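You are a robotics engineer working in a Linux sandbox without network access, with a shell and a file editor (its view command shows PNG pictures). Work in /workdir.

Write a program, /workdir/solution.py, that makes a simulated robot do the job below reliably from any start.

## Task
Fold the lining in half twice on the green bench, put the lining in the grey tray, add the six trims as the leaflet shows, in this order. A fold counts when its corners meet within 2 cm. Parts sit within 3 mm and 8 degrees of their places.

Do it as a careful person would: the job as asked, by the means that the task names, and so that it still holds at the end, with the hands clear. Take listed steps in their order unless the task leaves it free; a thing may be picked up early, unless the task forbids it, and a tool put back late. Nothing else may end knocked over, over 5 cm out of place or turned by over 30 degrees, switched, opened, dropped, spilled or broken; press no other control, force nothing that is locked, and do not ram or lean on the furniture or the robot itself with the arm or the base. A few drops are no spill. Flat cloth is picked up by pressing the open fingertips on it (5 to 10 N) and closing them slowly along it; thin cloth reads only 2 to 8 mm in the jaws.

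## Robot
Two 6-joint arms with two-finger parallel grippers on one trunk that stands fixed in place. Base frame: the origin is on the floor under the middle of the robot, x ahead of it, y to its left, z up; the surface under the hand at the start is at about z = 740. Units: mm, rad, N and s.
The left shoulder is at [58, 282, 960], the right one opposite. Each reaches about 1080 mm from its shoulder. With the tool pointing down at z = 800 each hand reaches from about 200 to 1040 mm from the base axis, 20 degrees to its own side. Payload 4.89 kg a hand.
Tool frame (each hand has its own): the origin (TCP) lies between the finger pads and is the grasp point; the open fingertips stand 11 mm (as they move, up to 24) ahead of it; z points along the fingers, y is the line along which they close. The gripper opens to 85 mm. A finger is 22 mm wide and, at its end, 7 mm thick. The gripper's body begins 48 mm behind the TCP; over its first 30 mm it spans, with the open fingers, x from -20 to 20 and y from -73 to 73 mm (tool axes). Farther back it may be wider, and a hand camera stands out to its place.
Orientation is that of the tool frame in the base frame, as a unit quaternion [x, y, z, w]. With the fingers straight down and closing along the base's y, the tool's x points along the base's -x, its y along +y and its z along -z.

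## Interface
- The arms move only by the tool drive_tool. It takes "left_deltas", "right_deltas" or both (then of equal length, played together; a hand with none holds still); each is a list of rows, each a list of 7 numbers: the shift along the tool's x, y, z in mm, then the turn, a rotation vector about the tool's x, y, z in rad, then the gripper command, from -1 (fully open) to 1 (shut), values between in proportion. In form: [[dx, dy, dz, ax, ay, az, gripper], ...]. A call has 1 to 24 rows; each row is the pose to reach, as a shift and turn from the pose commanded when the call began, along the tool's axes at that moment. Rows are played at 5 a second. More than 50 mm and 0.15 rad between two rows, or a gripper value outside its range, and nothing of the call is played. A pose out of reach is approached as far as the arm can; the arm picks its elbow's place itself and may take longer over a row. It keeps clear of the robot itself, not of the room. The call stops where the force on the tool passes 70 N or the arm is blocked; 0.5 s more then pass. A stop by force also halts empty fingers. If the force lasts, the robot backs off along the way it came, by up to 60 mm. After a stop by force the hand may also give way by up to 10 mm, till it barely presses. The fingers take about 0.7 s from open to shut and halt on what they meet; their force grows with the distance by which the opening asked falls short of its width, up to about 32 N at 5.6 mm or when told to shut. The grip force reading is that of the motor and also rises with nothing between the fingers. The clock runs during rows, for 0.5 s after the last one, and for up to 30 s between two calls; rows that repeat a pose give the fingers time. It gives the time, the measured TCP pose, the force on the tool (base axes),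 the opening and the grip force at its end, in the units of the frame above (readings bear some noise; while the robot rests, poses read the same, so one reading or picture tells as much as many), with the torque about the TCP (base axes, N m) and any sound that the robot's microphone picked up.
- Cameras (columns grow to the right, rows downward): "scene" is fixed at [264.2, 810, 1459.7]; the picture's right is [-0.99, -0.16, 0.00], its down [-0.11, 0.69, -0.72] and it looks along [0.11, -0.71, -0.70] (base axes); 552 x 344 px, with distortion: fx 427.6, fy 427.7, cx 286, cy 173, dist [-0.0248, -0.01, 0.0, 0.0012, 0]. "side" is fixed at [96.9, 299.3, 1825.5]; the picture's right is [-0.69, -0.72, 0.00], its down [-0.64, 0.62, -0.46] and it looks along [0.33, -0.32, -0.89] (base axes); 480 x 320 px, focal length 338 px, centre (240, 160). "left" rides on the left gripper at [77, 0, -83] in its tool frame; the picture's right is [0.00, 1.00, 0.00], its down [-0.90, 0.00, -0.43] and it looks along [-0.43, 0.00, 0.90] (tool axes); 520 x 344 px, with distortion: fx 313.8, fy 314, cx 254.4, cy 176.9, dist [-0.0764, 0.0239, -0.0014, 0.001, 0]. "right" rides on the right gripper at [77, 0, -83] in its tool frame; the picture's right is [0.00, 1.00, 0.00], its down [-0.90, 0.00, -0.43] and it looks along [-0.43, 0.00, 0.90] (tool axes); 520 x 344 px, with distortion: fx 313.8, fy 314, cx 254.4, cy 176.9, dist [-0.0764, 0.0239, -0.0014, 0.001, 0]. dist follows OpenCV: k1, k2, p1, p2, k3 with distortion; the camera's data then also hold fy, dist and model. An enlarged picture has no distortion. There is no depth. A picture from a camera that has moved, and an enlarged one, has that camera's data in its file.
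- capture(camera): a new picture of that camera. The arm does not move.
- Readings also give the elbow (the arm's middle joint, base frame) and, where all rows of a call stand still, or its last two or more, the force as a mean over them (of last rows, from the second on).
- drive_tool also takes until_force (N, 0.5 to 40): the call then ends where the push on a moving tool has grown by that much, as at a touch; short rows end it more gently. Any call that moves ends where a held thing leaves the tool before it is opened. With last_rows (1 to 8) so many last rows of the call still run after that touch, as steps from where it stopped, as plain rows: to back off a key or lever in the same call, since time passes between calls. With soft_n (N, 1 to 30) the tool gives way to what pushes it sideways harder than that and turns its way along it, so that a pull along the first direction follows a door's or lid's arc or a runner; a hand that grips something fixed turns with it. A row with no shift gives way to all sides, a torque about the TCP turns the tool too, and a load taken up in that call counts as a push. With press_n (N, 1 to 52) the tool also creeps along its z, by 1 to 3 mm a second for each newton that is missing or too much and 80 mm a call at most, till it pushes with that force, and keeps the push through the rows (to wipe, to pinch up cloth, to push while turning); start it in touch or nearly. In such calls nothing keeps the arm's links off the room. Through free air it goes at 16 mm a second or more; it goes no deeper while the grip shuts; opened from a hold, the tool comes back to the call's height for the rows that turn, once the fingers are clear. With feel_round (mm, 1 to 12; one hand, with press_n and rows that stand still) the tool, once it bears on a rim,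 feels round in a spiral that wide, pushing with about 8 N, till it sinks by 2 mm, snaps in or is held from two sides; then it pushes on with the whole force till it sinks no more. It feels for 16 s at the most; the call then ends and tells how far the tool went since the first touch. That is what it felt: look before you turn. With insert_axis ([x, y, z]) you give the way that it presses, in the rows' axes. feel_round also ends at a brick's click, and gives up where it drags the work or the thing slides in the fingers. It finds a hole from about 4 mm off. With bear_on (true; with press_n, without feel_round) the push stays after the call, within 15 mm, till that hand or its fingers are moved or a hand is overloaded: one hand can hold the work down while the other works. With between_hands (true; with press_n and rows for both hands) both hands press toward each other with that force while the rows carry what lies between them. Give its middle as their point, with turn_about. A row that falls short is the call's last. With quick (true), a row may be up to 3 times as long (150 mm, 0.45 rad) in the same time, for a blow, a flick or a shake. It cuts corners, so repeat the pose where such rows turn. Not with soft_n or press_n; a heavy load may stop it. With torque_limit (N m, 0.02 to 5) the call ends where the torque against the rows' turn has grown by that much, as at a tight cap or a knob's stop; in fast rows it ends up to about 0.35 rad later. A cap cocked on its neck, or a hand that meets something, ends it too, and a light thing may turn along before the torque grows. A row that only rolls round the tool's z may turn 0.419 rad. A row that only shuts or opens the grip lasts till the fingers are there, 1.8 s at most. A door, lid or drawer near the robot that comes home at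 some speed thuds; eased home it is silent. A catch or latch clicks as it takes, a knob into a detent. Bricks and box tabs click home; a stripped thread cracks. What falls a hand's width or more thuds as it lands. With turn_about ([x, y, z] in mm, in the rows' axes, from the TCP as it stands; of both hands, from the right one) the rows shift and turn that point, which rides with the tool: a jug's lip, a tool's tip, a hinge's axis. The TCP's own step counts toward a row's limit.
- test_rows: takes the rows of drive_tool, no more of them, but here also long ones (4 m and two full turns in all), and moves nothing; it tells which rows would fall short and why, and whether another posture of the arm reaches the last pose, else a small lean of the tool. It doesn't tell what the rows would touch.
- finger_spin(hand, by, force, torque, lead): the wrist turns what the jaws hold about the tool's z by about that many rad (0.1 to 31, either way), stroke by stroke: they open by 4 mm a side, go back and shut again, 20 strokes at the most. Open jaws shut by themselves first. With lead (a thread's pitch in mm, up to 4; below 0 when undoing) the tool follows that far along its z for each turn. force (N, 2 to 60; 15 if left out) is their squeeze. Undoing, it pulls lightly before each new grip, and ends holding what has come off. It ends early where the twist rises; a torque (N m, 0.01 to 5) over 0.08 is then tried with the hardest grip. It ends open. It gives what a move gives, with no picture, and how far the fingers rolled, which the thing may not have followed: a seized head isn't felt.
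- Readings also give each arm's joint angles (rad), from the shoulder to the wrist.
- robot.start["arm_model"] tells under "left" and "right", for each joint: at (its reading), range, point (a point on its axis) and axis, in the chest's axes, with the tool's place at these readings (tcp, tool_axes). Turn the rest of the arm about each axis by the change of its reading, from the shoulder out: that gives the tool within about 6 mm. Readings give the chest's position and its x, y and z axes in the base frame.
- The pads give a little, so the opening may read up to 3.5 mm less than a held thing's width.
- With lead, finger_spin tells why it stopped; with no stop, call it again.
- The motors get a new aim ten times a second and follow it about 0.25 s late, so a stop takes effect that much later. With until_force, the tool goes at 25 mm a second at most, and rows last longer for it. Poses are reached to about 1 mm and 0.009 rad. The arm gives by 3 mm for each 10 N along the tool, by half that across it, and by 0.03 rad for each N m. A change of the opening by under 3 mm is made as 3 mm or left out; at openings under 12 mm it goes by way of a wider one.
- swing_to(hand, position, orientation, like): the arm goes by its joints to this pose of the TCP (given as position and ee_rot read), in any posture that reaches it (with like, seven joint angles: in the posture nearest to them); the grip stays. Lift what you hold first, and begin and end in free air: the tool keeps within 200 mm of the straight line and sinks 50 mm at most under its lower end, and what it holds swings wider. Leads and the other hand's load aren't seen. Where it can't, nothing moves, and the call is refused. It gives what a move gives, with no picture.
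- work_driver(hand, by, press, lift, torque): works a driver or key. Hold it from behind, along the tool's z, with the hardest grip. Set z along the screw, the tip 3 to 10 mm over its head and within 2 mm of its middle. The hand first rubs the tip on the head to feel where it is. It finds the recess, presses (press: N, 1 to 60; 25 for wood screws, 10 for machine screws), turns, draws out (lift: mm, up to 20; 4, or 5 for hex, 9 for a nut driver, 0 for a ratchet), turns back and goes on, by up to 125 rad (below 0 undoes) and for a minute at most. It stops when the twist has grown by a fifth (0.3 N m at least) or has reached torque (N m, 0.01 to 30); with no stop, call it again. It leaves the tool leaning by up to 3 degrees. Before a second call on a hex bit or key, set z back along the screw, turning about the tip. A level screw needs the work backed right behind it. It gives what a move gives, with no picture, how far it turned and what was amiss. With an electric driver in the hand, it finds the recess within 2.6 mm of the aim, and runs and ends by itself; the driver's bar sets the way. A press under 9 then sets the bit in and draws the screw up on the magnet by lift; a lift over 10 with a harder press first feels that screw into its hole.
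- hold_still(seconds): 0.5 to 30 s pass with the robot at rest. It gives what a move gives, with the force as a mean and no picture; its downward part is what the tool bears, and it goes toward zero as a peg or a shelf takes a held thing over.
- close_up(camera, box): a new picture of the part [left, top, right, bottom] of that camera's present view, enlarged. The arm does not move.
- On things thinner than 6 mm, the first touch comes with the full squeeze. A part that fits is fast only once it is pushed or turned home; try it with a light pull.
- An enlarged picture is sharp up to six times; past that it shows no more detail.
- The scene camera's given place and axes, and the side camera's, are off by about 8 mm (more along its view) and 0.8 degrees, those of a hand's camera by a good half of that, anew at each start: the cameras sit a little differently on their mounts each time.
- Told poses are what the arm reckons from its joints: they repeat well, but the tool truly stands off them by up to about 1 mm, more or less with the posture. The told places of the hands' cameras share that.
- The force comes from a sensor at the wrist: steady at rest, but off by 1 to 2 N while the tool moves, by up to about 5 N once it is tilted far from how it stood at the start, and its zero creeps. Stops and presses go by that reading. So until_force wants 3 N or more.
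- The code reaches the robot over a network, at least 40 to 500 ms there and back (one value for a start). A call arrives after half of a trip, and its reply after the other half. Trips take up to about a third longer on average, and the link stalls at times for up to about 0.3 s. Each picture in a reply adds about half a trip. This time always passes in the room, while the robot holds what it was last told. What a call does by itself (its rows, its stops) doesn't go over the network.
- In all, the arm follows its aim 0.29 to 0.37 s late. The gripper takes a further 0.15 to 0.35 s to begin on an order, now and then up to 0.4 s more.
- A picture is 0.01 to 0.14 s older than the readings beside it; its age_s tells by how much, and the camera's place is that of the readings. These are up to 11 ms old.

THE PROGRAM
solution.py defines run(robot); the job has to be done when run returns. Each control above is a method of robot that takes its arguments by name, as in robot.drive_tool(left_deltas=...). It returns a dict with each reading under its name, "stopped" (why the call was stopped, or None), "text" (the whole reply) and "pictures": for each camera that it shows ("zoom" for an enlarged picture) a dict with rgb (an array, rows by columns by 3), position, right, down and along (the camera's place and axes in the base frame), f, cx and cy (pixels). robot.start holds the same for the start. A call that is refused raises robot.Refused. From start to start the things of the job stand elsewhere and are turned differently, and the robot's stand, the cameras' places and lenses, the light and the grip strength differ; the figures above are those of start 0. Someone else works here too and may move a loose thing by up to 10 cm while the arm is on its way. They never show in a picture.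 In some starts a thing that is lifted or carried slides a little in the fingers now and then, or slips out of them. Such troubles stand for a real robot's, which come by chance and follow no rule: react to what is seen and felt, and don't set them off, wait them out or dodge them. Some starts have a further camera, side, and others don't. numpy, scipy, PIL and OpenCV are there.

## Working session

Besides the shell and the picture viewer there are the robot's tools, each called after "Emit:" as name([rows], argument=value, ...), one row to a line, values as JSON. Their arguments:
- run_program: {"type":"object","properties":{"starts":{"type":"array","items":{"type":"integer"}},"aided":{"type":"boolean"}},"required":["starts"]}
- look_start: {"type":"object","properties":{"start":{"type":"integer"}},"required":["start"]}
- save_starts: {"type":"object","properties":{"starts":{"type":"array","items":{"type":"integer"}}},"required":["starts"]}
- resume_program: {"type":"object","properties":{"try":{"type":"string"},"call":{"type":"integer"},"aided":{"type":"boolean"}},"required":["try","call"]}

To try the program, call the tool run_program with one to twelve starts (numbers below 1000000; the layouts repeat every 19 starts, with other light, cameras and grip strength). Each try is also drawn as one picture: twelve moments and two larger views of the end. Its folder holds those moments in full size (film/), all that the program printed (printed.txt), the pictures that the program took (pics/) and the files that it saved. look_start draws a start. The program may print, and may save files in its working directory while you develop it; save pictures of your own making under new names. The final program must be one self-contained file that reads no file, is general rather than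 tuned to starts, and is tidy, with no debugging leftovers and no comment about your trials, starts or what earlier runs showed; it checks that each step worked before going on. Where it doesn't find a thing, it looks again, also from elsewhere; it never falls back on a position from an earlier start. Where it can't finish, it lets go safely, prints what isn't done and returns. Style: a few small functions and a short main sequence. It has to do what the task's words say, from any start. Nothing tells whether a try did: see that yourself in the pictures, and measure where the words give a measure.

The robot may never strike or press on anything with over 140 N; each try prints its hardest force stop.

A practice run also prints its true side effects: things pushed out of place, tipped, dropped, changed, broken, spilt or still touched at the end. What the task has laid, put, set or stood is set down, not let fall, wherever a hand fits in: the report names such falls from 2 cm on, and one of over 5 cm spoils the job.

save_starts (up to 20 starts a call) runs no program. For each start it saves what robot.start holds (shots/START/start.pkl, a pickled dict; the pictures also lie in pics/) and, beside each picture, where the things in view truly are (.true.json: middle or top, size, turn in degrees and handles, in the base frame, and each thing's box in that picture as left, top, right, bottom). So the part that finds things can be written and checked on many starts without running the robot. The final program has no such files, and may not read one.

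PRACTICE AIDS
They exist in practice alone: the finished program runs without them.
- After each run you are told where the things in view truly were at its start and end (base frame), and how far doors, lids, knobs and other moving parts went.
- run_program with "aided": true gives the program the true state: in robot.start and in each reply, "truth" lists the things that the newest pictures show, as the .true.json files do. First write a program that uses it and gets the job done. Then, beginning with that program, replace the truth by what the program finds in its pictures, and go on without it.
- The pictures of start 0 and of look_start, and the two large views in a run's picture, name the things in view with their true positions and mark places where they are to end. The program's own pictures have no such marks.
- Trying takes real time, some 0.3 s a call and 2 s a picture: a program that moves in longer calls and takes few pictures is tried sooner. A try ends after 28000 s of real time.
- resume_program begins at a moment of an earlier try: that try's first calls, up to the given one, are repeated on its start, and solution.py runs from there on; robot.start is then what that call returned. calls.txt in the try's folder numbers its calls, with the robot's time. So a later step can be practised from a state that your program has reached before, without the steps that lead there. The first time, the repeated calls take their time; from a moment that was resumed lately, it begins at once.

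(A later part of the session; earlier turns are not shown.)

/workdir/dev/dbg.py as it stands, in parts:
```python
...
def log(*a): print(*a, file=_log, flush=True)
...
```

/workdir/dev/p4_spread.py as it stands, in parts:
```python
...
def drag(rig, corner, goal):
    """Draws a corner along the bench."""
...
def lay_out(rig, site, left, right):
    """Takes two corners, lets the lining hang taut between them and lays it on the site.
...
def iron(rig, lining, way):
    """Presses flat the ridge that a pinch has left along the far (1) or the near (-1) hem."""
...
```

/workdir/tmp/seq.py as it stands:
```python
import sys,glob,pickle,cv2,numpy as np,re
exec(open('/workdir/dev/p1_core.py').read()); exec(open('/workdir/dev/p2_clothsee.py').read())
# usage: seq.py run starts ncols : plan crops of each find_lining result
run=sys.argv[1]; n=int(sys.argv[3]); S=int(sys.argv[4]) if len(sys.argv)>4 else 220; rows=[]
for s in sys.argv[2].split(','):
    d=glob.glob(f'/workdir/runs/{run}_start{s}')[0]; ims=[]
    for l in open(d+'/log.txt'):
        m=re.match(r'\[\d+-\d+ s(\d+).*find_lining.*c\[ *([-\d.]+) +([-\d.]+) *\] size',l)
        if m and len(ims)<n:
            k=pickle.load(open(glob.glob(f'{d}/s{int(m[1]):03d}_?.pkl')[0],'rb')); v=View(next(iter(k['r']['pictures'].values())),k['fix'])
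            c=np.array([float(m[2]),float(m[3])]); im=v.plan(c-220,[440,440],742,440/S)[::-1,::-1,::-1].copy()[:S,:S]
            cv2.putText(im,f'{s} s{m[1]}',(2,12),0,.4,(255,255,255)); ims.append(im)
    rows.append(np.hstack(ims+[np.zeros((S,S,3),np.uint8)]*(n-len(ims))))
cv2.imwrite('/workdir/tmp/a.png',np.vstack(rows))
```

Emit:
run_program(starts=[382,383,385,387,388,389,390,391,392,393,395,397], aided=true)

```text
start 382: the program ran to its end; ended at 520 s after 237 calls; force stops 0; side effects: none; picture: runs/052_start382/film.png
truly, at the start (base frame, mm): lining middle [426.0, -448.0, 758.0], its own corners [[394.0, -480.0, 741.0], [342.0, -437.0, 755.0], [368.0, -394.0, 745.0], [524.0, -515.0, 741.0]], 27% lying open; green bench top [620.0, 125.0, 740.0], turned 90.0 degrees; grey tray top [360.0, 170.0, 746.0], turned -90.0 degrees; small webbing roll middle [582.0, 346.0, 760.0], turned -114.0 degrees; small thread cone middle [529.0, 421.0, 788.0], turned 93.0 degrees; zip tape roll middle [418.0, 372.0, 764.0], turned -18.0 degrees; wound bobbin middle [312.0, 428.0, 755.0], turned -132.0 degrees; wound bobbin middle [407.0, 433.0, 755.0], turned 87.0 degrees; strap buckle middle [295.0, 350.0, 759.0], turned 19.0 degrees; tray leaflet middle [690.0, -10.0, 873.0], turned -90.0 degrees; grey tray middle [420.0, 170.0, 774.0], turned -90.0 degrees; trims board middle [415.0, 390.0, 747.0], turned -90.0 degrees
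truly, at the end (base frame, mm): lining middle [378.0, -185.0, 742.0], its own corners [[497.0, -343.0, 741.0], [507.0, -40.0, 747.0], [270.0, -28.0, 744.0], [261.0, -327.0, 742.0]], 85% lying open; green bench top [620.0, 125.0, 740.0], turned 90.0 degrees; grey tray top [360.0, 170.0, 746.0], turned -90.0 degrees; small webbing roll middle [582.0, 346.0, 760.0], turned -114.0 degrees; small thread cone middle [529.0, 421.0, 788.0], turned 93.0 degrees; zip tape roll middle [418.0, 372.0, 764.0], turned -18.0 degrees; wound bobbin middle [312.0, 428.0, 755.0], turned -132.0 degrees; wound bobbin middle [407.0, 433.0, 755.0], turned 87.0 degrees; strap buckle middle [295.0, 350.0, 759.0], turned 19.0 degrees; trims board middle [415.0, 390.0, 747.0], turned -90.0 degrees; grey tray middle [420.0, 170.0, 774.0], turned -90.0 degrees; tray leaflet middle [690.0, -10.0, 873.0], turned -90.0 degrees

start 383: the program ran to its end; ended at 470 s after 189 calls; force stops 0; side effects: lining is still touched; picture: runs/052_start383/film.png
truly, at the start (base frame, mm): lining middle [524.0, -470.0, 755.0], its own corners [[510.0, -512.0, 741.0], [435.0, -485.0, 744.0], [473.0, -320.0, 741.0], [630.0, -528.0, 741.0]], 36% lying open; green bench top [720.0, 25.0, 740.0], turned 90.0 degrees; grey tray top [460.0, 70.0, 746.0], turned -90.0 degrees; small webbing roll middle [608.0, 373.0, 760.0], turned -4.0 degrees; small thread cone middle [434.0, 339.0, 788.0], turned 68.0 degrees; zip tape roll middle [547.0, 258.0, 764.0], turned -88.0 degrees; wound bobbin middle [497.0, 314.0, 755.0], turned 154.0 degrees; wound bobbin middle [479.0, 265.0, 755.0], turned -88.0 degrees; strap buckle middle [360.0, 263.0, 753.0], turned -165.0 degrees; grey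 tray middle [520.0, 70.0, 774.0], turned -90.0 degrees; trims board middle [531.0, 292.0, 747.0], turned -88.0 degrees; tray leaflet middle [790.0, -110.0, 873.0], turned -90.0 degrees; roll of pouch cloth middle [954.0, -500.0, 782.0], turned -180.0 degrees
truly, at the end (base frame, mm): lining middle [467.0, -173.0, 750.0], its own corners [[527.0, -253.0, 741.0], [537.0, -239.0, 774.0], [538.0, -220.0, 772.0], [499.0, -241.0, 741.0]], 22% lying open; green bench top [720.0, 25.0, 740.0], turned 90.0 degrees; grey tray top [460.0, 70.0, 746.0], turned -90.0 degrees; small webbing roll middle [608.0, 373.0, 760.0], turned -4.0 degrees; small thread cone middle [434.0, 339.0, 788.0], turned 68.0 degrees; zip tape roll middle [547.0, 258.0, 764.0], turned -88.0 degrees; wound bobbin middle [497.0, 314.0, 755.0], turned 154.0 degrees; wound bobbin middle [479.0, 265.0, 755.0], turned -88.0 degrees; strap buckle middle [360.0, 263.0, 753.0], turned -165.0 degrees; grey tray middle [520.0, 70.0, 774.0], turned -90.0 degrees; tray leaflet middle [790.0, -110.0, 873.0], turned -90.0 degrees

start 385: the program ran to its end; ended at 261 s after 123 calls; force stops 0; side effects: lining is still touched; picture: runs/052_start385/film.png
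truly, at the start (base frame, mm): lining middle [456.0, -364.0, 753.0], its own corners [[418.0, -397.0, 741.0], [369.0, -333.0, 741.0], [444.0, -219.0, 741.0], [556.0, -455.0, 741.0]], 38% lying open; green bench top [620.0, 125.0, 740.0], turned 90.0 degrees; grey tray top [360.0, 170.0, 746.0], turned -90.0 degrees; small webbing roll middle [545.0, 360.0, 761.0], turned -87.0 degrees; small thread cone middle [517.0, 528.0, 759.0], turned -20.0 degrees; zip tape roll middle [421.0, 362.0, 764.0], turned 98.0 degrees; wound bobbin middle [363.0, 426.0, 755.0], turned -87.0 degrees; wound bobbin middle [336.0, 363.0, 755.0], turned 163.0 degrees; strap buckle middle [274.0, 382.0, 758.0], turned 118.0 degrees; tray leaflet middle [690.0, -10.0, 873.0], turned -90.0 degrees; grey tray middle [420.0, 170.0, 774.0], turned -90.0 degrees; trims board middle [418.0, 389.0, 747.0], turned -87.0 degrees; roll of pouch cloth middle [854.0, -400.0, 782.0], turned -180.0 degrees
truly, at the end (base frame, mm): lining middle [413.0, -147.0, 744.0], its own corners [[496.0, -206.0, 741.0], [505.0, -195.0, 759.0], [497.0, -209.0, 763.0], [500.0, -198.0, 741.0]], 26% lying open; green bench top [620.0, 125.0, 740.0], turned 90.0 degrees; grey tray top [360.0, 170.0, 746.0], turned -90.0 degrees; small webbing roll middle [545.0, 360.0, 761.0], turned -87.0 degrees; small thread cone middle [517.0, 528.0, 759.0], turned -20.0 degrees; zip tape roll middle [421.0, 362.0, 764.0], turned 98.0 degrees; wound bobbin middle [363.0, 426.0, 755.0], turned -87.0 degrees; wound bobbin middle [336.0, 363.0, 755.0], turned 163.0 degrees; strap buckle middle [274.0, 382.0, 758.0], turned 118.0 degrees; tray leaflet middle [690.0, -10.0, 873.0], turned -90.0 degrees; grey tray middle [420.0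, 170.0, 774.0], turned -90.0 degrees; roll of pouch cloth middle [854.0, -400.0, 782.0], turned -180.0 degrees

start 387: the program ran to its end; ended at 207 s after 109 calls; force stops 0; side effects: lining is still touched; picture: runs/052_start387/film.png
truly, at the start (base frame, mm): lining middle [359.0, -552.0, 758.0], its own corners [[320.0, -564.0, 741.0], [282.0, -499.0, 750.0], [344.0, -476.0, 791.0], [409.0, -661.0, 741.0]], 29% lying open; green bench top [620.0, 25.0, 740.0], turned 90.0 degrees; grey tray top [360.0, 70.0, 746.0], turned -90.0 degrees; small webbing roll middle [563.0, 351.0, 761.0], turned -111.0 degrees; small thread cone middle [469.0, 332.0, 788.0], turned -87.0 degrees; zip tape roll middle [418.0, 257.0, 764.0], turned -87.0 degrees; wound bobbin middle [400.0, 317.0, 755.0], turned -38.0 degrees; wound bobbin middle [350.0, 264.0, 755.0], turned -87.0 degrees; strap buckle middle [271.0, 353.0, 755.0], turned 64.0 degrees; grey tray middle [420.0, 70.0, 774.0], turned -90.0 degrees; trims board middle [401.0, 291.0, 747.0], turned -87.0 degrees; tray leaflet middle [690.0, -110.0, 873.0], turned -90.0 degrees
truly, at the end (base frame, mm): lining middle [390.0, -272.0, 741.0], its own corners [[233.0, -427.0, 741.0], [255.0, -115.0, 741.0], [532.0, -107.0, 741.0], [543.0, -424.0, 741.0]], 94% lying open; green bench top [620.0, 25.0, 740.0], turned 90.0 degrees; grey tray top [360.0, 70.0, 746.0], turned -90.0 degrees; small webbing roll middle [563.0, 351.0, 761.0], turned -111.0 degrees; small thread cone middle [469.0, 332.0, 788.0], turned -87.0 degrees; zip tape roll middle [418.0, 257.0, 764.0], turned -87.0 degrees; wound bobbin middle [400.0, 317.0, 755.0], turned -38.0 degrees; wound bobbin middle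 [350.0, 264.0, 755.0], turned -87.0 degrees; strap buckle middle [271.0, 353.0, 755.0], turned 64.0 degrees; grey tray middle [420.0, 70.0, 774.0], turned -90.0 degrees; tray leaflet middle [690.0, -110.0, 873.0], turned -90.0 degrees; trims board middle [401.0, 291.0, 747.0], turned -87.0 degrees

start 388: the program ran to its end; ended at 316 s after 161 calls; force stops 0; side effects: lining is still touched; picture: runs/052_start388/film.png
truly, at the start (base frame, mm): lining middle [442.0, -526.0, 756.0], its own corners [[397.0, -546.0, 741.0], [368.0, -474.0, 748.0], [443.0, -446.0, 747.0], [493.0, -634.0, 741.0]], 32% lying open; green bench top [670.0, 75.0, 740.0], turned 90.0 degrees; grey tray top [410.0, 120.0, 746.0], turned -90.0 degrees; small webbing roll middle [634.0, 401.0, 759.0], turned -174.0 degrees; small thread cone middle [489.0, 402.0, 788.0], turned -18.0 degrees; zip tape roll middle [480.0, 305.0, 764.0], turned -90.0 degrees; wound bobbin middle [418.0, 344.0, 755.0], turned 171.0 degrees; wound bobbin middle [373.0, 383.0, 755.0], turned -103.0 degrees; strap buckle middle [565.0, 313.0, 755.0], turned 3.0 degrees; tray leaflet middle [740.0, -60.0, 873.0], turned -90.0 degrees; trims board middle [465.0, 340.0, 747.0], turned -90.0 degrees; grey tray middle [470.0, 120.0, 774.0], turned -90.0 degrees; roll of pouch cloth middle [904.0, -450.0, 782.0], turned -180.0 degrees
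truly, at the end (base frame, mm): lining middle [413.0, -138.0, 746.0], its own corners [[494.0, -194.0, 743.0], [480.0, -198.0, 775.0], [515.0, -186.0, 758.0], [464.0, -208.0, 741.0]], 26% lying open; green bench top [670.0, 75.0, 740.0], turned 90.0 degrees; grey tray top [410.0, 120.0, 746.0], turned -90.0 degrees; small webbing roll middle [634.0, 401.0, 759.0], turned -174.0 degrees; small thread cone middle [489.0, 402.0, 788.0], turned -18.0 degrees; zip tape roll middle [480.0, 305.0, 764.0], turned -90.0 degrees; wound bobbin middle [418.0, 344.0, 755.0], turned 171.0 degrees; wound bobbin middle [373.0, 383.0, 755.0], turned -103.0 degrees; strap buckle middle [565.0, 313.0, 755.0], turned 3.0 degrees; tray leaflet middle [740.0, -60.0, 873.0], turned -90.0 degrees; grey tray middle [470.0, 120.0, 774.0], turned -90.0 degrees

start 389: the program ran to its end; ended at 636 s after 267 calls; force stops 0; side effects: none; picture: runs/052_start389/film.png
truly, at the start (base frame, mm): lining middle [388.0, -389.0, 755.0], its own corners [[360.0, -418.0, 741.0], [299.0, -371.0, 745.0], [355.0, -286.0, 741.0], [481.0, -476.0, 741.0]], 32% lying open; green bench top [620.0, 175.0, 740.0], turned 90.0 degrees; grey tray top [360.0, 220.0, 746.0], turned -90.0 degrees; small webbing roll middle [570.0, 451.0, 761.0], turned 163.0 degrees; small thread cone middle [461.0, 476.0, 788.0], turned -113.0 degrees; zip tape roll middle [417.0, 391.0, 764.0], turned -4.0 degrees; wound bobbin middle [399.0, 465.0, 755.0], turned 105.0 degrees; wound bobbin middle [362.0, 415.0, 755.0], turned -90.0 degrees; strap buckle middle [279.0, 424.0, 759.0], turned 163.0 degrees; tray leaflet middle [690.0, 40.0, 873.0], turned -90.0 degrees; trims board middle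 [415.0, 440.0, 747.0], turned -90.0 degrees; roll of pouch cloth middle [854.0, -350.0, 782.0], turned -180.0 degrees; grey tray middle [420.0, 220.0, 774.0], turned -90.0 degrees
truly, at the end (base frame, mm): lining middle [376.0, -126.0, 741.0], its own corners [[502.0, -280.0, 741.0], [498.0, 28.0, 746.0], [265.0, 26.0, 746.0], [269.0, -268.0, 745.0]], 86% lying open; green bench top [620.0, 175.0, 740.0], turned 90.0 degrees; grey tray top [360.0, 220.0, 746.0], turned -90.0 degrees; small webbing roll middle [570.0, 451.0, 761.0], turned 163.0 degrees; small thread cone middle [461.0, 476.0, 788.0], turned -113.0 degrees; zip tape roll middle [417.0, 391.0, 764.0], turned -4.0 degrees; wound bobbin middle [399.0, 465.0, 755.0], turned 105.0 degrees; wound bobbin middle [362.0, 415.0, 755.0], turned -90.0 degrees; strap buckle middle [279.0, 424.0, 759.0], turned 163.0 degrees; trims board middle [415.0, 440.0, 747.0], turned -90.0 degrees; grey tray middle [420.0, 220.0, 774.0], turned -90.0 degrees; tray leaflet middle [690.0, 40.0, 873.0], turned -90.0 degrees

start 390: the program ran to its end; ended at 326 s after 150 calls; force stops 0; side effects: lining is still touched; picture: runs/052_start390/film.png
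truly, at the start (base frame, mm): lining middle [487.0, -411.0, 754.0], its own corners [[447.0, -431.0, 741.0], [411.0, -368.0, 745.0], [550.0, -257.0, 741.0], [549.0, -514.0, 741.0]], 37% lying open; green bench top [670.0, 75.0, 740.0], turned 90.0 degrees; grey tray top [410.0, 120.0, 746.0], turned -90.0 degrees; small webbing roll middle [603.0, 414.0, 760.0], turned 78.0 degrees; small thread cone middle [338.0, 397.0, 788.0], turned 24.0 degrees; zip tape roll middle [472.0, 302.0, 764.0], turned -90.0 degrees; wound bobbin middle [466.0, 378.0, 755.0], turned 28.0 degrees; wound bobbin middle [405.0, 376.0, 755.0], turned 53.0 degrees; strap buckle middle [303.0, 286.0, 755.0], turned 1.0 degrees; tray leaflet middle [740.0, -60.0, 873.0], turned -90.0 degrees; grey tray middle [470.0, 120.0, 774.0], turned -90.0 degrees; trims board middle [457.0, 337.0, 747.0], turned -90.0 degrees; roll of pouch cloth middle [904.0, -450.0, 782.0], turned -180.0 degrees
truly, at the end (base frame, mm): lining middle [411.0, -128.0, 748.0], its own corners [[490.0, -210.0, 747.0], [392.0, -167.0, 743.0], [496.0, -196.0, 756.0], [477.0, -187.0, 741.0]], 26% lying open; green bench top [670.0, 75.0, 740.0], turned 90.0 degrees; grey tray top [410.0, 120.0, 746.0], turned -90.0 degrees; small webbing roll middle [603.0, 414.0, 760.0], turned 78.0 degrees; small thread cone middle [338.0, 397.0, 788.0], turned 24.0 degrees; zip tape roll middle [472.0, 302.0, 764.0], turned -90.0 degrees; wound bobbin middle [466.0, 378.0, 755.0], turned 28.0 degrees; wound bobbin middle [405.0, 376.0, 755.0], turned 53.0 degrees; strap buckle middle [303.0, 286.0, 755.0], turned 1.0 degrees; tray leaflet middle [740.0, -60.0, 873.0], turned -90.0 degrees; grey tray middle [470.0, 120.0, 774.0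], turned -90.0 degrees

start 391: the program ran to its end; ended at 281 s after 137 calls; force stops 0; side effects: lining is still touched; picture: runs/052_start391/film.png
truly, at the start (base frame, mm): lining middle [388.0, -415.0, 755.0], its own corners [[344.0, -440.0, 741.0], [321.0, -399.0, 762.0], [378.0, -278.0, 741.0], [446.0, -497.0, 742.0]], 33% lying open; green bench top [620.0, 125.0, 740.0], turned 90.0 degrees; grey tray top [360.0, 170.0, 746.0], turned -90.0 degrees; small webbing roll middle [564.0, 363.0, 761.0], turned -71.0 degrees; small thread cone middle [534.0, 444.0, 788.0], turned 84.0 degrees; zip tape roll middle [414.0, 367.0, 764.0], turned -91.0 degrees; wound bobbin middle [392.0, 429.0, 755.0], turned -50.0 degrees; wound bobbin middle [346.0, 378.0, 755.0], turned -91.0 degrees; strap buckle middle [249.0, 362.0, 755.0], turned 133.0 degrees; tray leaflet middle [690.0, -10.0, 873.0], turned -90.0 degrees; grey tray middle [420.0, 170.0, 774.0], turned -90.0 degrees; trims board middle [400.0, 402.0, 747.0], turned -91.0 degrees; roll of pouch cloth middle [854.0, -400.0, 782.0], turned -180.0 degrees
truly, at the end (base frame, mm): lining middle [416.0, -148.0, 744.0], its own corners [[505.0, -196.0, 741.0], [511.0, -181.0, 756.0], [508.0, -197.0, 762.0], [508.0, -190.0, 741.0]], 26% lying open; green bench top [620.0, 125.0, 740.0], turned 90.0 degrees; grey tray top [360.0, 170.0, 746.0], turned -90.0 degrees; small webbing roll middle [564.0, 363.0, 761.0], turned -71.0 degrees; small thread cone middle [534.0, 444.0, 788.0], turned 84.0 degrees; zip tape roll middle [414.0, 367.0, 764.0], turned -91.0 degrees; wound bobbin middle [392.0, 429.0, 755.0], turned -50.0 degrees; wound bobbin middle [346.0, 378.0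, 755.0], turned -91.0 degrees; strap buckle middle [249.0, 362.0, 755.0], turned 133.0 degrees; tray leaflet middle [690.0, -10.0, 873.0], turned -90.0 degrees; grey tray middle [420.0, 170.0, 774.0], turned -90.0 degrees; roll of pouch cloth middle [854.0, -400.0, 782.0], turned -180.0 degrees

start 392: the program ran to its end; ended at 417 s after 171 calls; force stops 0; side effects: lining is still touched; picture: runs/052_start392/film.png
truly, at the start (base frame, mm): lining middle [437.0, -505.0, 757.0], its own corners [[404.0, -528.0, 741.0], [350.0, -473.0, 741.0], [394.0, -463.0, 773.0], [513.0, -596.0, 741.0]], 28% lying open; green bench top [670.0, 75.0, 740.0], turned 90.0 degrees; grey tray top [410.0, 120.0, 746.0], turned -90.0 degrees; small webbing roll middle [490.0, 392.0, 761.0], turned 176.0 degrees; small thread cone middle [588.0, 473.0, 759.0], turned -164.0 degrees; zip tape roll middle [501.0, 302.0, 764.0], turned 120.0 degrees; wound bobbin middle [412.0, 380.0, 755.0], turned -90.0 degrees; wound bobbin middle [409.0, 332.0, 755.0], turned 83.0 degrees; strap buckle middle [327.0, 366.0, 759.0], turned 7.0 degrees; tray leaflet middle [740.0, -60.0, 873.0], turned -90.0 degrees; grey tray middle [470.0, 120.0, 774.0], turned -90.0 degrees; trims board middle [465.0, 340.0, 747.0], turned -90.0 degrees
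truly, at the end (base frame, mm): lining middle [386.0, -145.0, 746.0], its own corners [[467.0, -209.0, 741.0], [444.0, -198.0, 760.0], [457.0, -185.0, 744.0], [435.0, -217.0, 741.0]], 25% lying open; green bench top [670.0, 75.0, 740.0], turned 90.0 degrees; grey tray top [410.0, 120.0, 746.0], turned -90.0 degrees; small webbing roll middle [490.0, 392.0, 761.0], turned 176.0 degrees; small thread cone middle [588.0, 473.0, 759.0], turned -164.0 degrees; zip tape roll middle [501.0, 302.0, 764.0], turned 120.0 degrees; wound bobbin middle [412.0, 380.0, 755.0], turned -90.0 degrees; wound bobbin middle [409.0, 332.0, 755.0], turned 83.0 degrees; strap buckle middle [327.0, 366.0, 759.0], turned 7.0 degrees; tray leaflet middle [740.0, -60.0, 873.0], turned -90.0 degrees; grey tray middle [470.0, 120.0, 774.0], turned -90.0 degrees

start 393: the program ran to its end; ended at 191 s after 100 calls; force stops 0; side effects: none; picture: runs/052_start393/film.png
truly, at the start (base frame, mm): lining middle [448.0, -456.0, 754.0], its own corners [[422.0, -498.0, 741.0], [353.0, -455.0, 741.0], [413.0, -302.0, 741.0], [549.0, -519.0, 741.0]], 37% lying open; green bench top [620.0, 125.0, 740.0], turned 90.0 degrees; grey tray top [360.0, 170.0, 746.0], turned -90.0 degrees; small webbing roll middle [539.0, 377.0, 761.0], turned 18.0 degrees; small thread cone middle [550.0, 485.0, 784.0], turned 137.0 degrees; zip tape roll middle [397.0, 363.0, 764.0], turned 83.0 degrees; wound bobbin middle [425.0, 426.0, 755.0], turned 8.0 degrees; wound bobbin middle [328.0, 362.0, 755.0], turned -126.0 degrees; strap buckle middle [265.0, 361.0, 755.0], turned -177.0 degrees; tray leaflet middle [690.0, -10.0, 873.0], turned -90.0 degrees; grey tray middle [420.0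, 170.0, 774.0], turned -90.0 degrees; trims board middle [414.0, 404.0, 747.0], turned -94.0 degrees; roll of pouch cloth middle [854.0, -400.0, 782.0], turned -180.0 degrees
truly, at the end (base frame, mm): lining middle [437.0, -179.0, 742.0], its own corners [[506.0, -337.0, 743.0], [480.0, -34.0, 741.0], [502.0, -22.0, 741.0], [511.0, -333.0, 742.0]], 50% lying open; green bench top [620.0, 125.0, 740.0], turned 90.0 degrees; grey tray top [360.0, 170.0, 746.0], turned -90.0 degrees; small webbing roll middle [539.0, 377.0, 761.0], turned 18.0 degrees; small thread cone middle [550.0, 485.0, 784.0], turned 137.0 degrees; zip tape roll middle [397.0, 363.0, 764.0], turned 83.0 degrees; wound bobbin middle [425.0, 426.0, 755.0], turned 8.0 degrees; wound bobbin middle [328.0, 362.0, 755.0], turned -126.0 degrees; strap buckle middle [265.0, 361.0, 755.0], turned -177.0 degrees; grey tray middle [420.0, 170.0, 774.0], turned -90.0 degrees; tray leaflet middle [690.0, -10.0, 873.0], turned -90.0 degrees; trims board middle [414.0, 404.0, 747.0], turned -94.0 degrees

start 395: the program ran to its end; ended at 354 s after 164 calls; force stops 0; side effects: lining is still touched; picture: runs/052_start395/film.png
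truly, at the start (base frame, mm): lining middle [479.0, -492.0, 757.0], its own corners [[443.0, -518.0, 741.0], [434.0, -497.0, 758.0], [440.0, -371.0, 741.0], [587.0, -550.0, 741.0]], 31% lying open; green bench top [670.0, 75.0, 740.0], turned 90.0 degrees; grey tray top [410.0, 120.0, 746.0], turned -90.0 degrees; small webbing roll middle [611.0, 299.0, 761.0], turned -123.0 degrees; small thread cone middle [539.0, 429.0, 784.0], turned -84.0 degrees; zip tape roll middle [480.0, 305.0, 764.0], turned -90.0 degrees; wound bobbin middle [370.0, 293.0, 755.0], turned 114.0 degrees; wound bobbin middle [411.0, 358.0, 755.0], turned -111.0 degrees; strap buckle middle [332.0, 344.0, 760.0], turned -177.0 degrees; grey tray middle [470.0, 120.0, 774.0], turned -90.0 degrees; tray leaflet middle [740.0, -60.0, 873.0], turned -90.0 degrees; trims board middle [465.0, 340.0, 747.0], turned -90.0 degrees
truly, at the end (base frame, mm): lining middle [430.0, -132.0, 745.0], its own corners [[498.0, -206.0, 741.0], [506.0, -199.0, 763.0], [511.0, -196.0, 769.0], [472.0, -203.0, 741.0]], 25% lying open; grey tray top [410.0, 120.0, 746.0], turned -90.0 degrees; small webbing roll middle [611.0, 299.0, 761.0], turned -123.0 degrees; small thread cone middle [539.0, 429.0, 784.0], turned -84.0 degrees; zip tape roll middle [480.0, 305.0, 764.0], turned -90.0 degrees; wound bobbin middle [370.0, 293.0, 755.0], turned 114.0 degrees; wound bobbin middle [411.0, 358.0, 755.0], turned -111.0 degrees; strap buckle middle [332.0, 344.0, 760.0], turned -177.0 degrees; tray leaflet middle [740.0, -60.0, 873.0], turned -90.0 degrees; grey tray middle [470.0, 120.0, 774.0], turned -90.0 degrees

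start 397: the program ran to its end; ended at 525 s after 216 calls; force stops 0; side effects: none; picture: runs/052_start397/film.png
truly, at the start (base frame, mm): lining middle [485.0, -383.0, 756.0], its own corners [[445.0, -404.0, 741.0], [433.0, -383.0, 754.0], [452.0, -308.0, 743.0], [557.0, -458.0, 741.0]], 26% lying open; green bench top [620.0, 125.0, 740.0], turned 90.0 degrees; grey tray top [360.0, 170.0, 746.0], turned -90.0 degrees; small webbing roll middle [543.0, 357.0, 761.0], turned -89.0 degrees; small thread cone middle [447.0, 481.0, 784.0], turned -148.0 degrees; zip tape roll middle [425.0, 341.0, 764.0], turned -79.0 degrees; wound bobbin middle [363.0, 428.0, 755.0], turned -89.0 degrees; wound bobbin middle [364.0, 363.0, 755.0], turned -89.0 degrees; strap buckle middle [275.0, 368.0, 758.0], turned 126.0 degrees; tray leaflet middle [692.0, -66.0, 873.0], turned -90.0 degrees; roll of pouch cloth middle [854.0, -400.0, 782.0], turned -180.0 degrees; grey tray middle [420.0, 170.0, 774.0], turned -90.0 degrees; trims board middle [417.0, 389.0, 747.0], turned -89.0 degrees; roll of pouch cloth middle [969.0, -410.0, 790.0], turned -180.0 degrees
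truly, at the end (base frame, mm): lining middle [380.0, -175.0, 742.0], its own corners [[271.0, -333.0, 742.0], [274.0, -32.0, 750.0], [499.0, -20.0, 741.0], [473.0, -320.0, 741.0]], 78% lying open; green bench top [620.0, 125.0, 740.0], turned 90.0 degrees; grey tray top [360.0, 170.0, 746.0], turned -90.0 degrees; small webbing roll middle [543.0, 357.0, 761.0], turned -89.0 degrees; small thread cone middle [447.0, 481.0, 784.0], turned -148.0 degrees; zip tape roll middle [425.0, 341.0, 764.0], turned -79.0 degrees; wound bobbin middle [363.0, 428.0, 755.0], turned -89.0 degrees; wound bobbin middle [364.0, 363.0, 755.0], turned -89.0 degrees; strap buckle middle [275.0, 368.0, 758.0], turned 126.0 degrees; trims board middle [417.0, 389.0, 747.0], turned -89.0 degrees; tray leaflet middle [692.0, -66.0, 873.0], turned -90.0 degrees; grey tray middle [420.0, 170.0, 774.0], turned -90.0 degrees
```

```bash
cd /workdir; cat > tmp/res <<'E'
#!/bin/bash
for d in /workdir/runs/$1_*; do echo == ${d##*start} $(grep VARIANT $d/log.txt | cut -c9-) acts: $(grep -E "\] (drag|lay_out|iron)|FAILED" $d/log.txt | sed -E 's/.*\] drag.*/d/; s/.*\] iron.*/i/; s/.*lay_out.*True.*/F/; s/.*lay_out.*False.*/C/; s/.*FAILED.*/x/' | tr -d '\n'); grep RESULT $d/log.txt | grep -v "RESULT spread" | sed -E 's/ +/ /g; s/L area [0-9.]+ c\[[^]]*\]//; s/(strip \w+) .*sides/\1/; s/(REL )?RESULT//' | cut -c1-170; done
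E
chmod +x tmp/res; tmp/res 052
```

```text
== 382 11 {'over': 8, 'sweep': ((22, 12), (60, 10))} acts: ddCFiiCCCCCCx
 FAILED the lining could not be spread flat l[ 449.5 380. 1081.8] F[-0.4 0. 0.3] g80.5/0.0 r[ 507.5 -177.8 1150. ] F[0.4 1.2 0.5] g85.1/0.1
== 383 7 {'ll': 0, 'a1': 40} acts: CFiiFiixx
 strip True [32, 317, 41, 317] open 0.5 top 758.0 {}
 FAILED an arm could not get where it had to l[ 501.5 -228. 773.7] F[ 0.2 0.2 -0.5] g2.1/32.2 r[ 375.1 -202.4 912. ] F[-0.7 -0.4 0. ] g19.9/0.0
== 385 2 {'over': 8, 'sweep': ((22, 12), (60, 10))} acts: Fixx
 strip True [9, 315, 8, 316] open 0.52 top 754.0 {}
 FAILED an arm could not get where it had to l[ 468.7 -202.8 773. ] F[-0.1 -0.9 0.1] g19.6/0.0 r[ 340.7 -202.2 946.7] F[ 0.3 -0.1 -0.7] g20.0/0.1
== 387 10 {'ll': 0, 'a1': 40} acts: ddFixxx
 FAILED the lining is not in the fingers l[ 391.7 -132.6 765.1] F[-0.3 -0.9 5.6] g2.0/33.6 r[ 389.4 -416.5 766. ] F[0.5 0.2 1.1] g0.0/26.7
== 388 1 {'ll': 0, 'a1': 40} acts: dCFiixx
 strip True [33, 315, 30, 307] open 0.49 top 757.0 {}
 FAILED an arm could not get where it had to l[ 467.7 -187. 771.8] F[-1.3 -0.6 1.9] g20.0/0.0 r[ 331.5 -189. 946.8] F[-0.1 0.6 -0.9] g19.6/0.0
== 389 0 {} acts: dCFiiCFiiCCCCCx
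 FAILED the lining could not be spread flat l[ 452.1 379.7 1078.2] F[-0.2 -0.5 -0.3] g80.5/0.1 r[ 507.2 -126.3 1152.1] F[ 0.4 -0.1 1.4] g85.1/0.1
== 390 5 {'over': 8, 'sweep': ((22, 12), (60, 10))} acts: CFiixx
 strip True [28, 313, 15, 301] open 0.5 top 757.0 {}
 FAILED an arm could not get where it had to l[ 463.6 -199.3 774. ] F[-0.3 -2.4 0.4] g20.4/0.0 r[ 341.8 -179.6 947. ] F[-0.7 -0.2 0.2] g19.6/0.0
== 391 9 {} acts: dFixx
 strip True [5, 312, 8, 316] open 0.52 top 753.0 {}
 FAILED an arm could not get where it had to l[ 476. -196. 773.2] F[-0.3 -0.6 -0.8] g20.0/0.0 r[ 352.7 -203.3 949.2] F[1.1 0.5 0.3] g20.0/0.0
== 392 8 {'over': 8, 'sweep': ((22, 12), (60, 10))} acts: xxdCFiixx
 strip True [31, 314, 13, 312] open 0.49 top 756.0 {}
 FAILED an arm could not get where it had to l[ 437.7 -206.1 773. ] F[-0.6 1. 0.3] g20.0/0.1 r[ 316.2 -201.6 947.5] F[-0.4 0.3 0.5] g20.5/0.0
== 393 3 {} acts: Fixx
 strip True [6, 305, 26, 314] open 0.5 top 756.0 {}
 FAILED the lining is not in the fingers l[ 449.6 379.9 1080.6] F[ 1.1 -0.6 0. ] g23.6/0.0 r[369.6 -35. 768.9] F[ 0.1 -0.5 0.8] g0.0/31.9
== 395 6 {} acts: dCFiixx
 strip True [27, 314, 36, 315] open 0.51 top 754.0 {}
 FAILED an arm could not get where it had to l[ 469.8 -190.8 773.6] F[ 0.5 -0.9 -0.3] g19.9/0.0 r[ 345.6 -174.7 946.2] F[ 0.7 0.2 -0.6] g20.3/0.1
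== 397 4 {'ll': 0, 'a1': 40} acts: ddCCCCCCCCx
 FAILED the lining could not be spread flat l[ 450.6 379.1 1080.3] F[ 0.7 0.2 -1. ] g80.1/0.0 r[ 509.6 -173. 1150.8] F[-1.8 -0.4 0. ] g85.1/0.2
```

```bash
cd /workdir; grep -h '!call' runs/052_start{385,391,383,392}/log.txt | grep -v "as much" | cut -c1-230 | head -8; for s in 383 388 390 392 393 395; do grep -E "RESULT (spread|strip)" runs/052_start$s/log.txt | sed -E 's/sides.*//; s/RESULT //' ; done; python3 tmp/seq.py 052 382,388,390,392,393 7 190
```

```text
    !call 120 drive_tool [] stopped=None ['left hand out of reach, approached as far as the arm can: row 1 (row 1: the arm would meet the other arm; short by 2.0 mm and 0.07 rad)', 'left hand out of reach, approached as far as the
    !call 121 drive_tool [] stopped=None ['left hand out of reach, approached as far as the arm can: row 1 (row 1: the arm would meet the other arm; short by 2.0 mm and 0.105 rad)', 'left hand out of reach, approached as far as th
    !call 134 drive_tool [] stopped=None ['left hand out of reach, approached as far as the arm can: row 1 (row 1: the arm would meet the other arm; short by 1.0 mm and 0.052 rad)', 'left hand out of reach, approached as far as th
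    !call 135 drive_tool [] stopped=None ['left hand out of reach, approached as far as the arm can: row 1 (row 1: the arm would meet the other arm; short by 2.0 mm and 0.087 rad)', 'left hand out of reach, approached as far as th
    !call 187 drive_tool [] stopped=None ['right hand out of reach, approached as far as the arm can: row 3 (row 3: the arm would meet the other arm; short by 35.0 mm and 0.0 rad)', 'right hand out of reach, approached as far as t
    !call 169 drive_tool [] stopped=None ['left hand out of reach, approached as far as the arm can: row 1 (row 1: the arm would meet the other arm; short by 2.0 mm and 0.122 rad)', 'left hand out of reach, approached as far as th
spread [[646, -431, 741], [647, -127, 741], [335, -111, 746], [332, -425, 749]] 
strip True [[528, -433, 741], [525, -116, 741], [484, -108, 741], [497, -425, 741]] 
spread [[594, -387, 745], [599, -73, 741], [319, -73, 741], [291, -379, 753]] 
strip True [[509, -384, 745], [493, -69, 755], [470, -83, 741], [476, -390, 741]] 
spread [[581, -377, 750], [598, -68, 741], [287, -50, 746], [279, -363, 753]] 
strip True [[508, -380, 749], [507, -67, 741], [498, -55, 741], [496, -356, 741]] 
spread [[598, -377, 741], [580, -69, 741], [290, -71, 741], [288, -378, 751]] 
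strip True [[510, -370, 741], [480, -57, 741], [467, -62, 741], [479, -374, 741]] 
spread [[238, -338, 741], [238, -30, 741], [550, -22, 741], [549, -335, 741]] 
strip True [[506, -337, 743], [476, -33, 741], [499, -19, 741], [511, -333, 742]] 
spread [[606, -381, 741], [599, -71, 741], [287, -82, 749], [305, -393, 752]] 
strip True [[507, -384, 741], [511, -70, 741], [475, -65, 741], [480, -380, 741]] 
```

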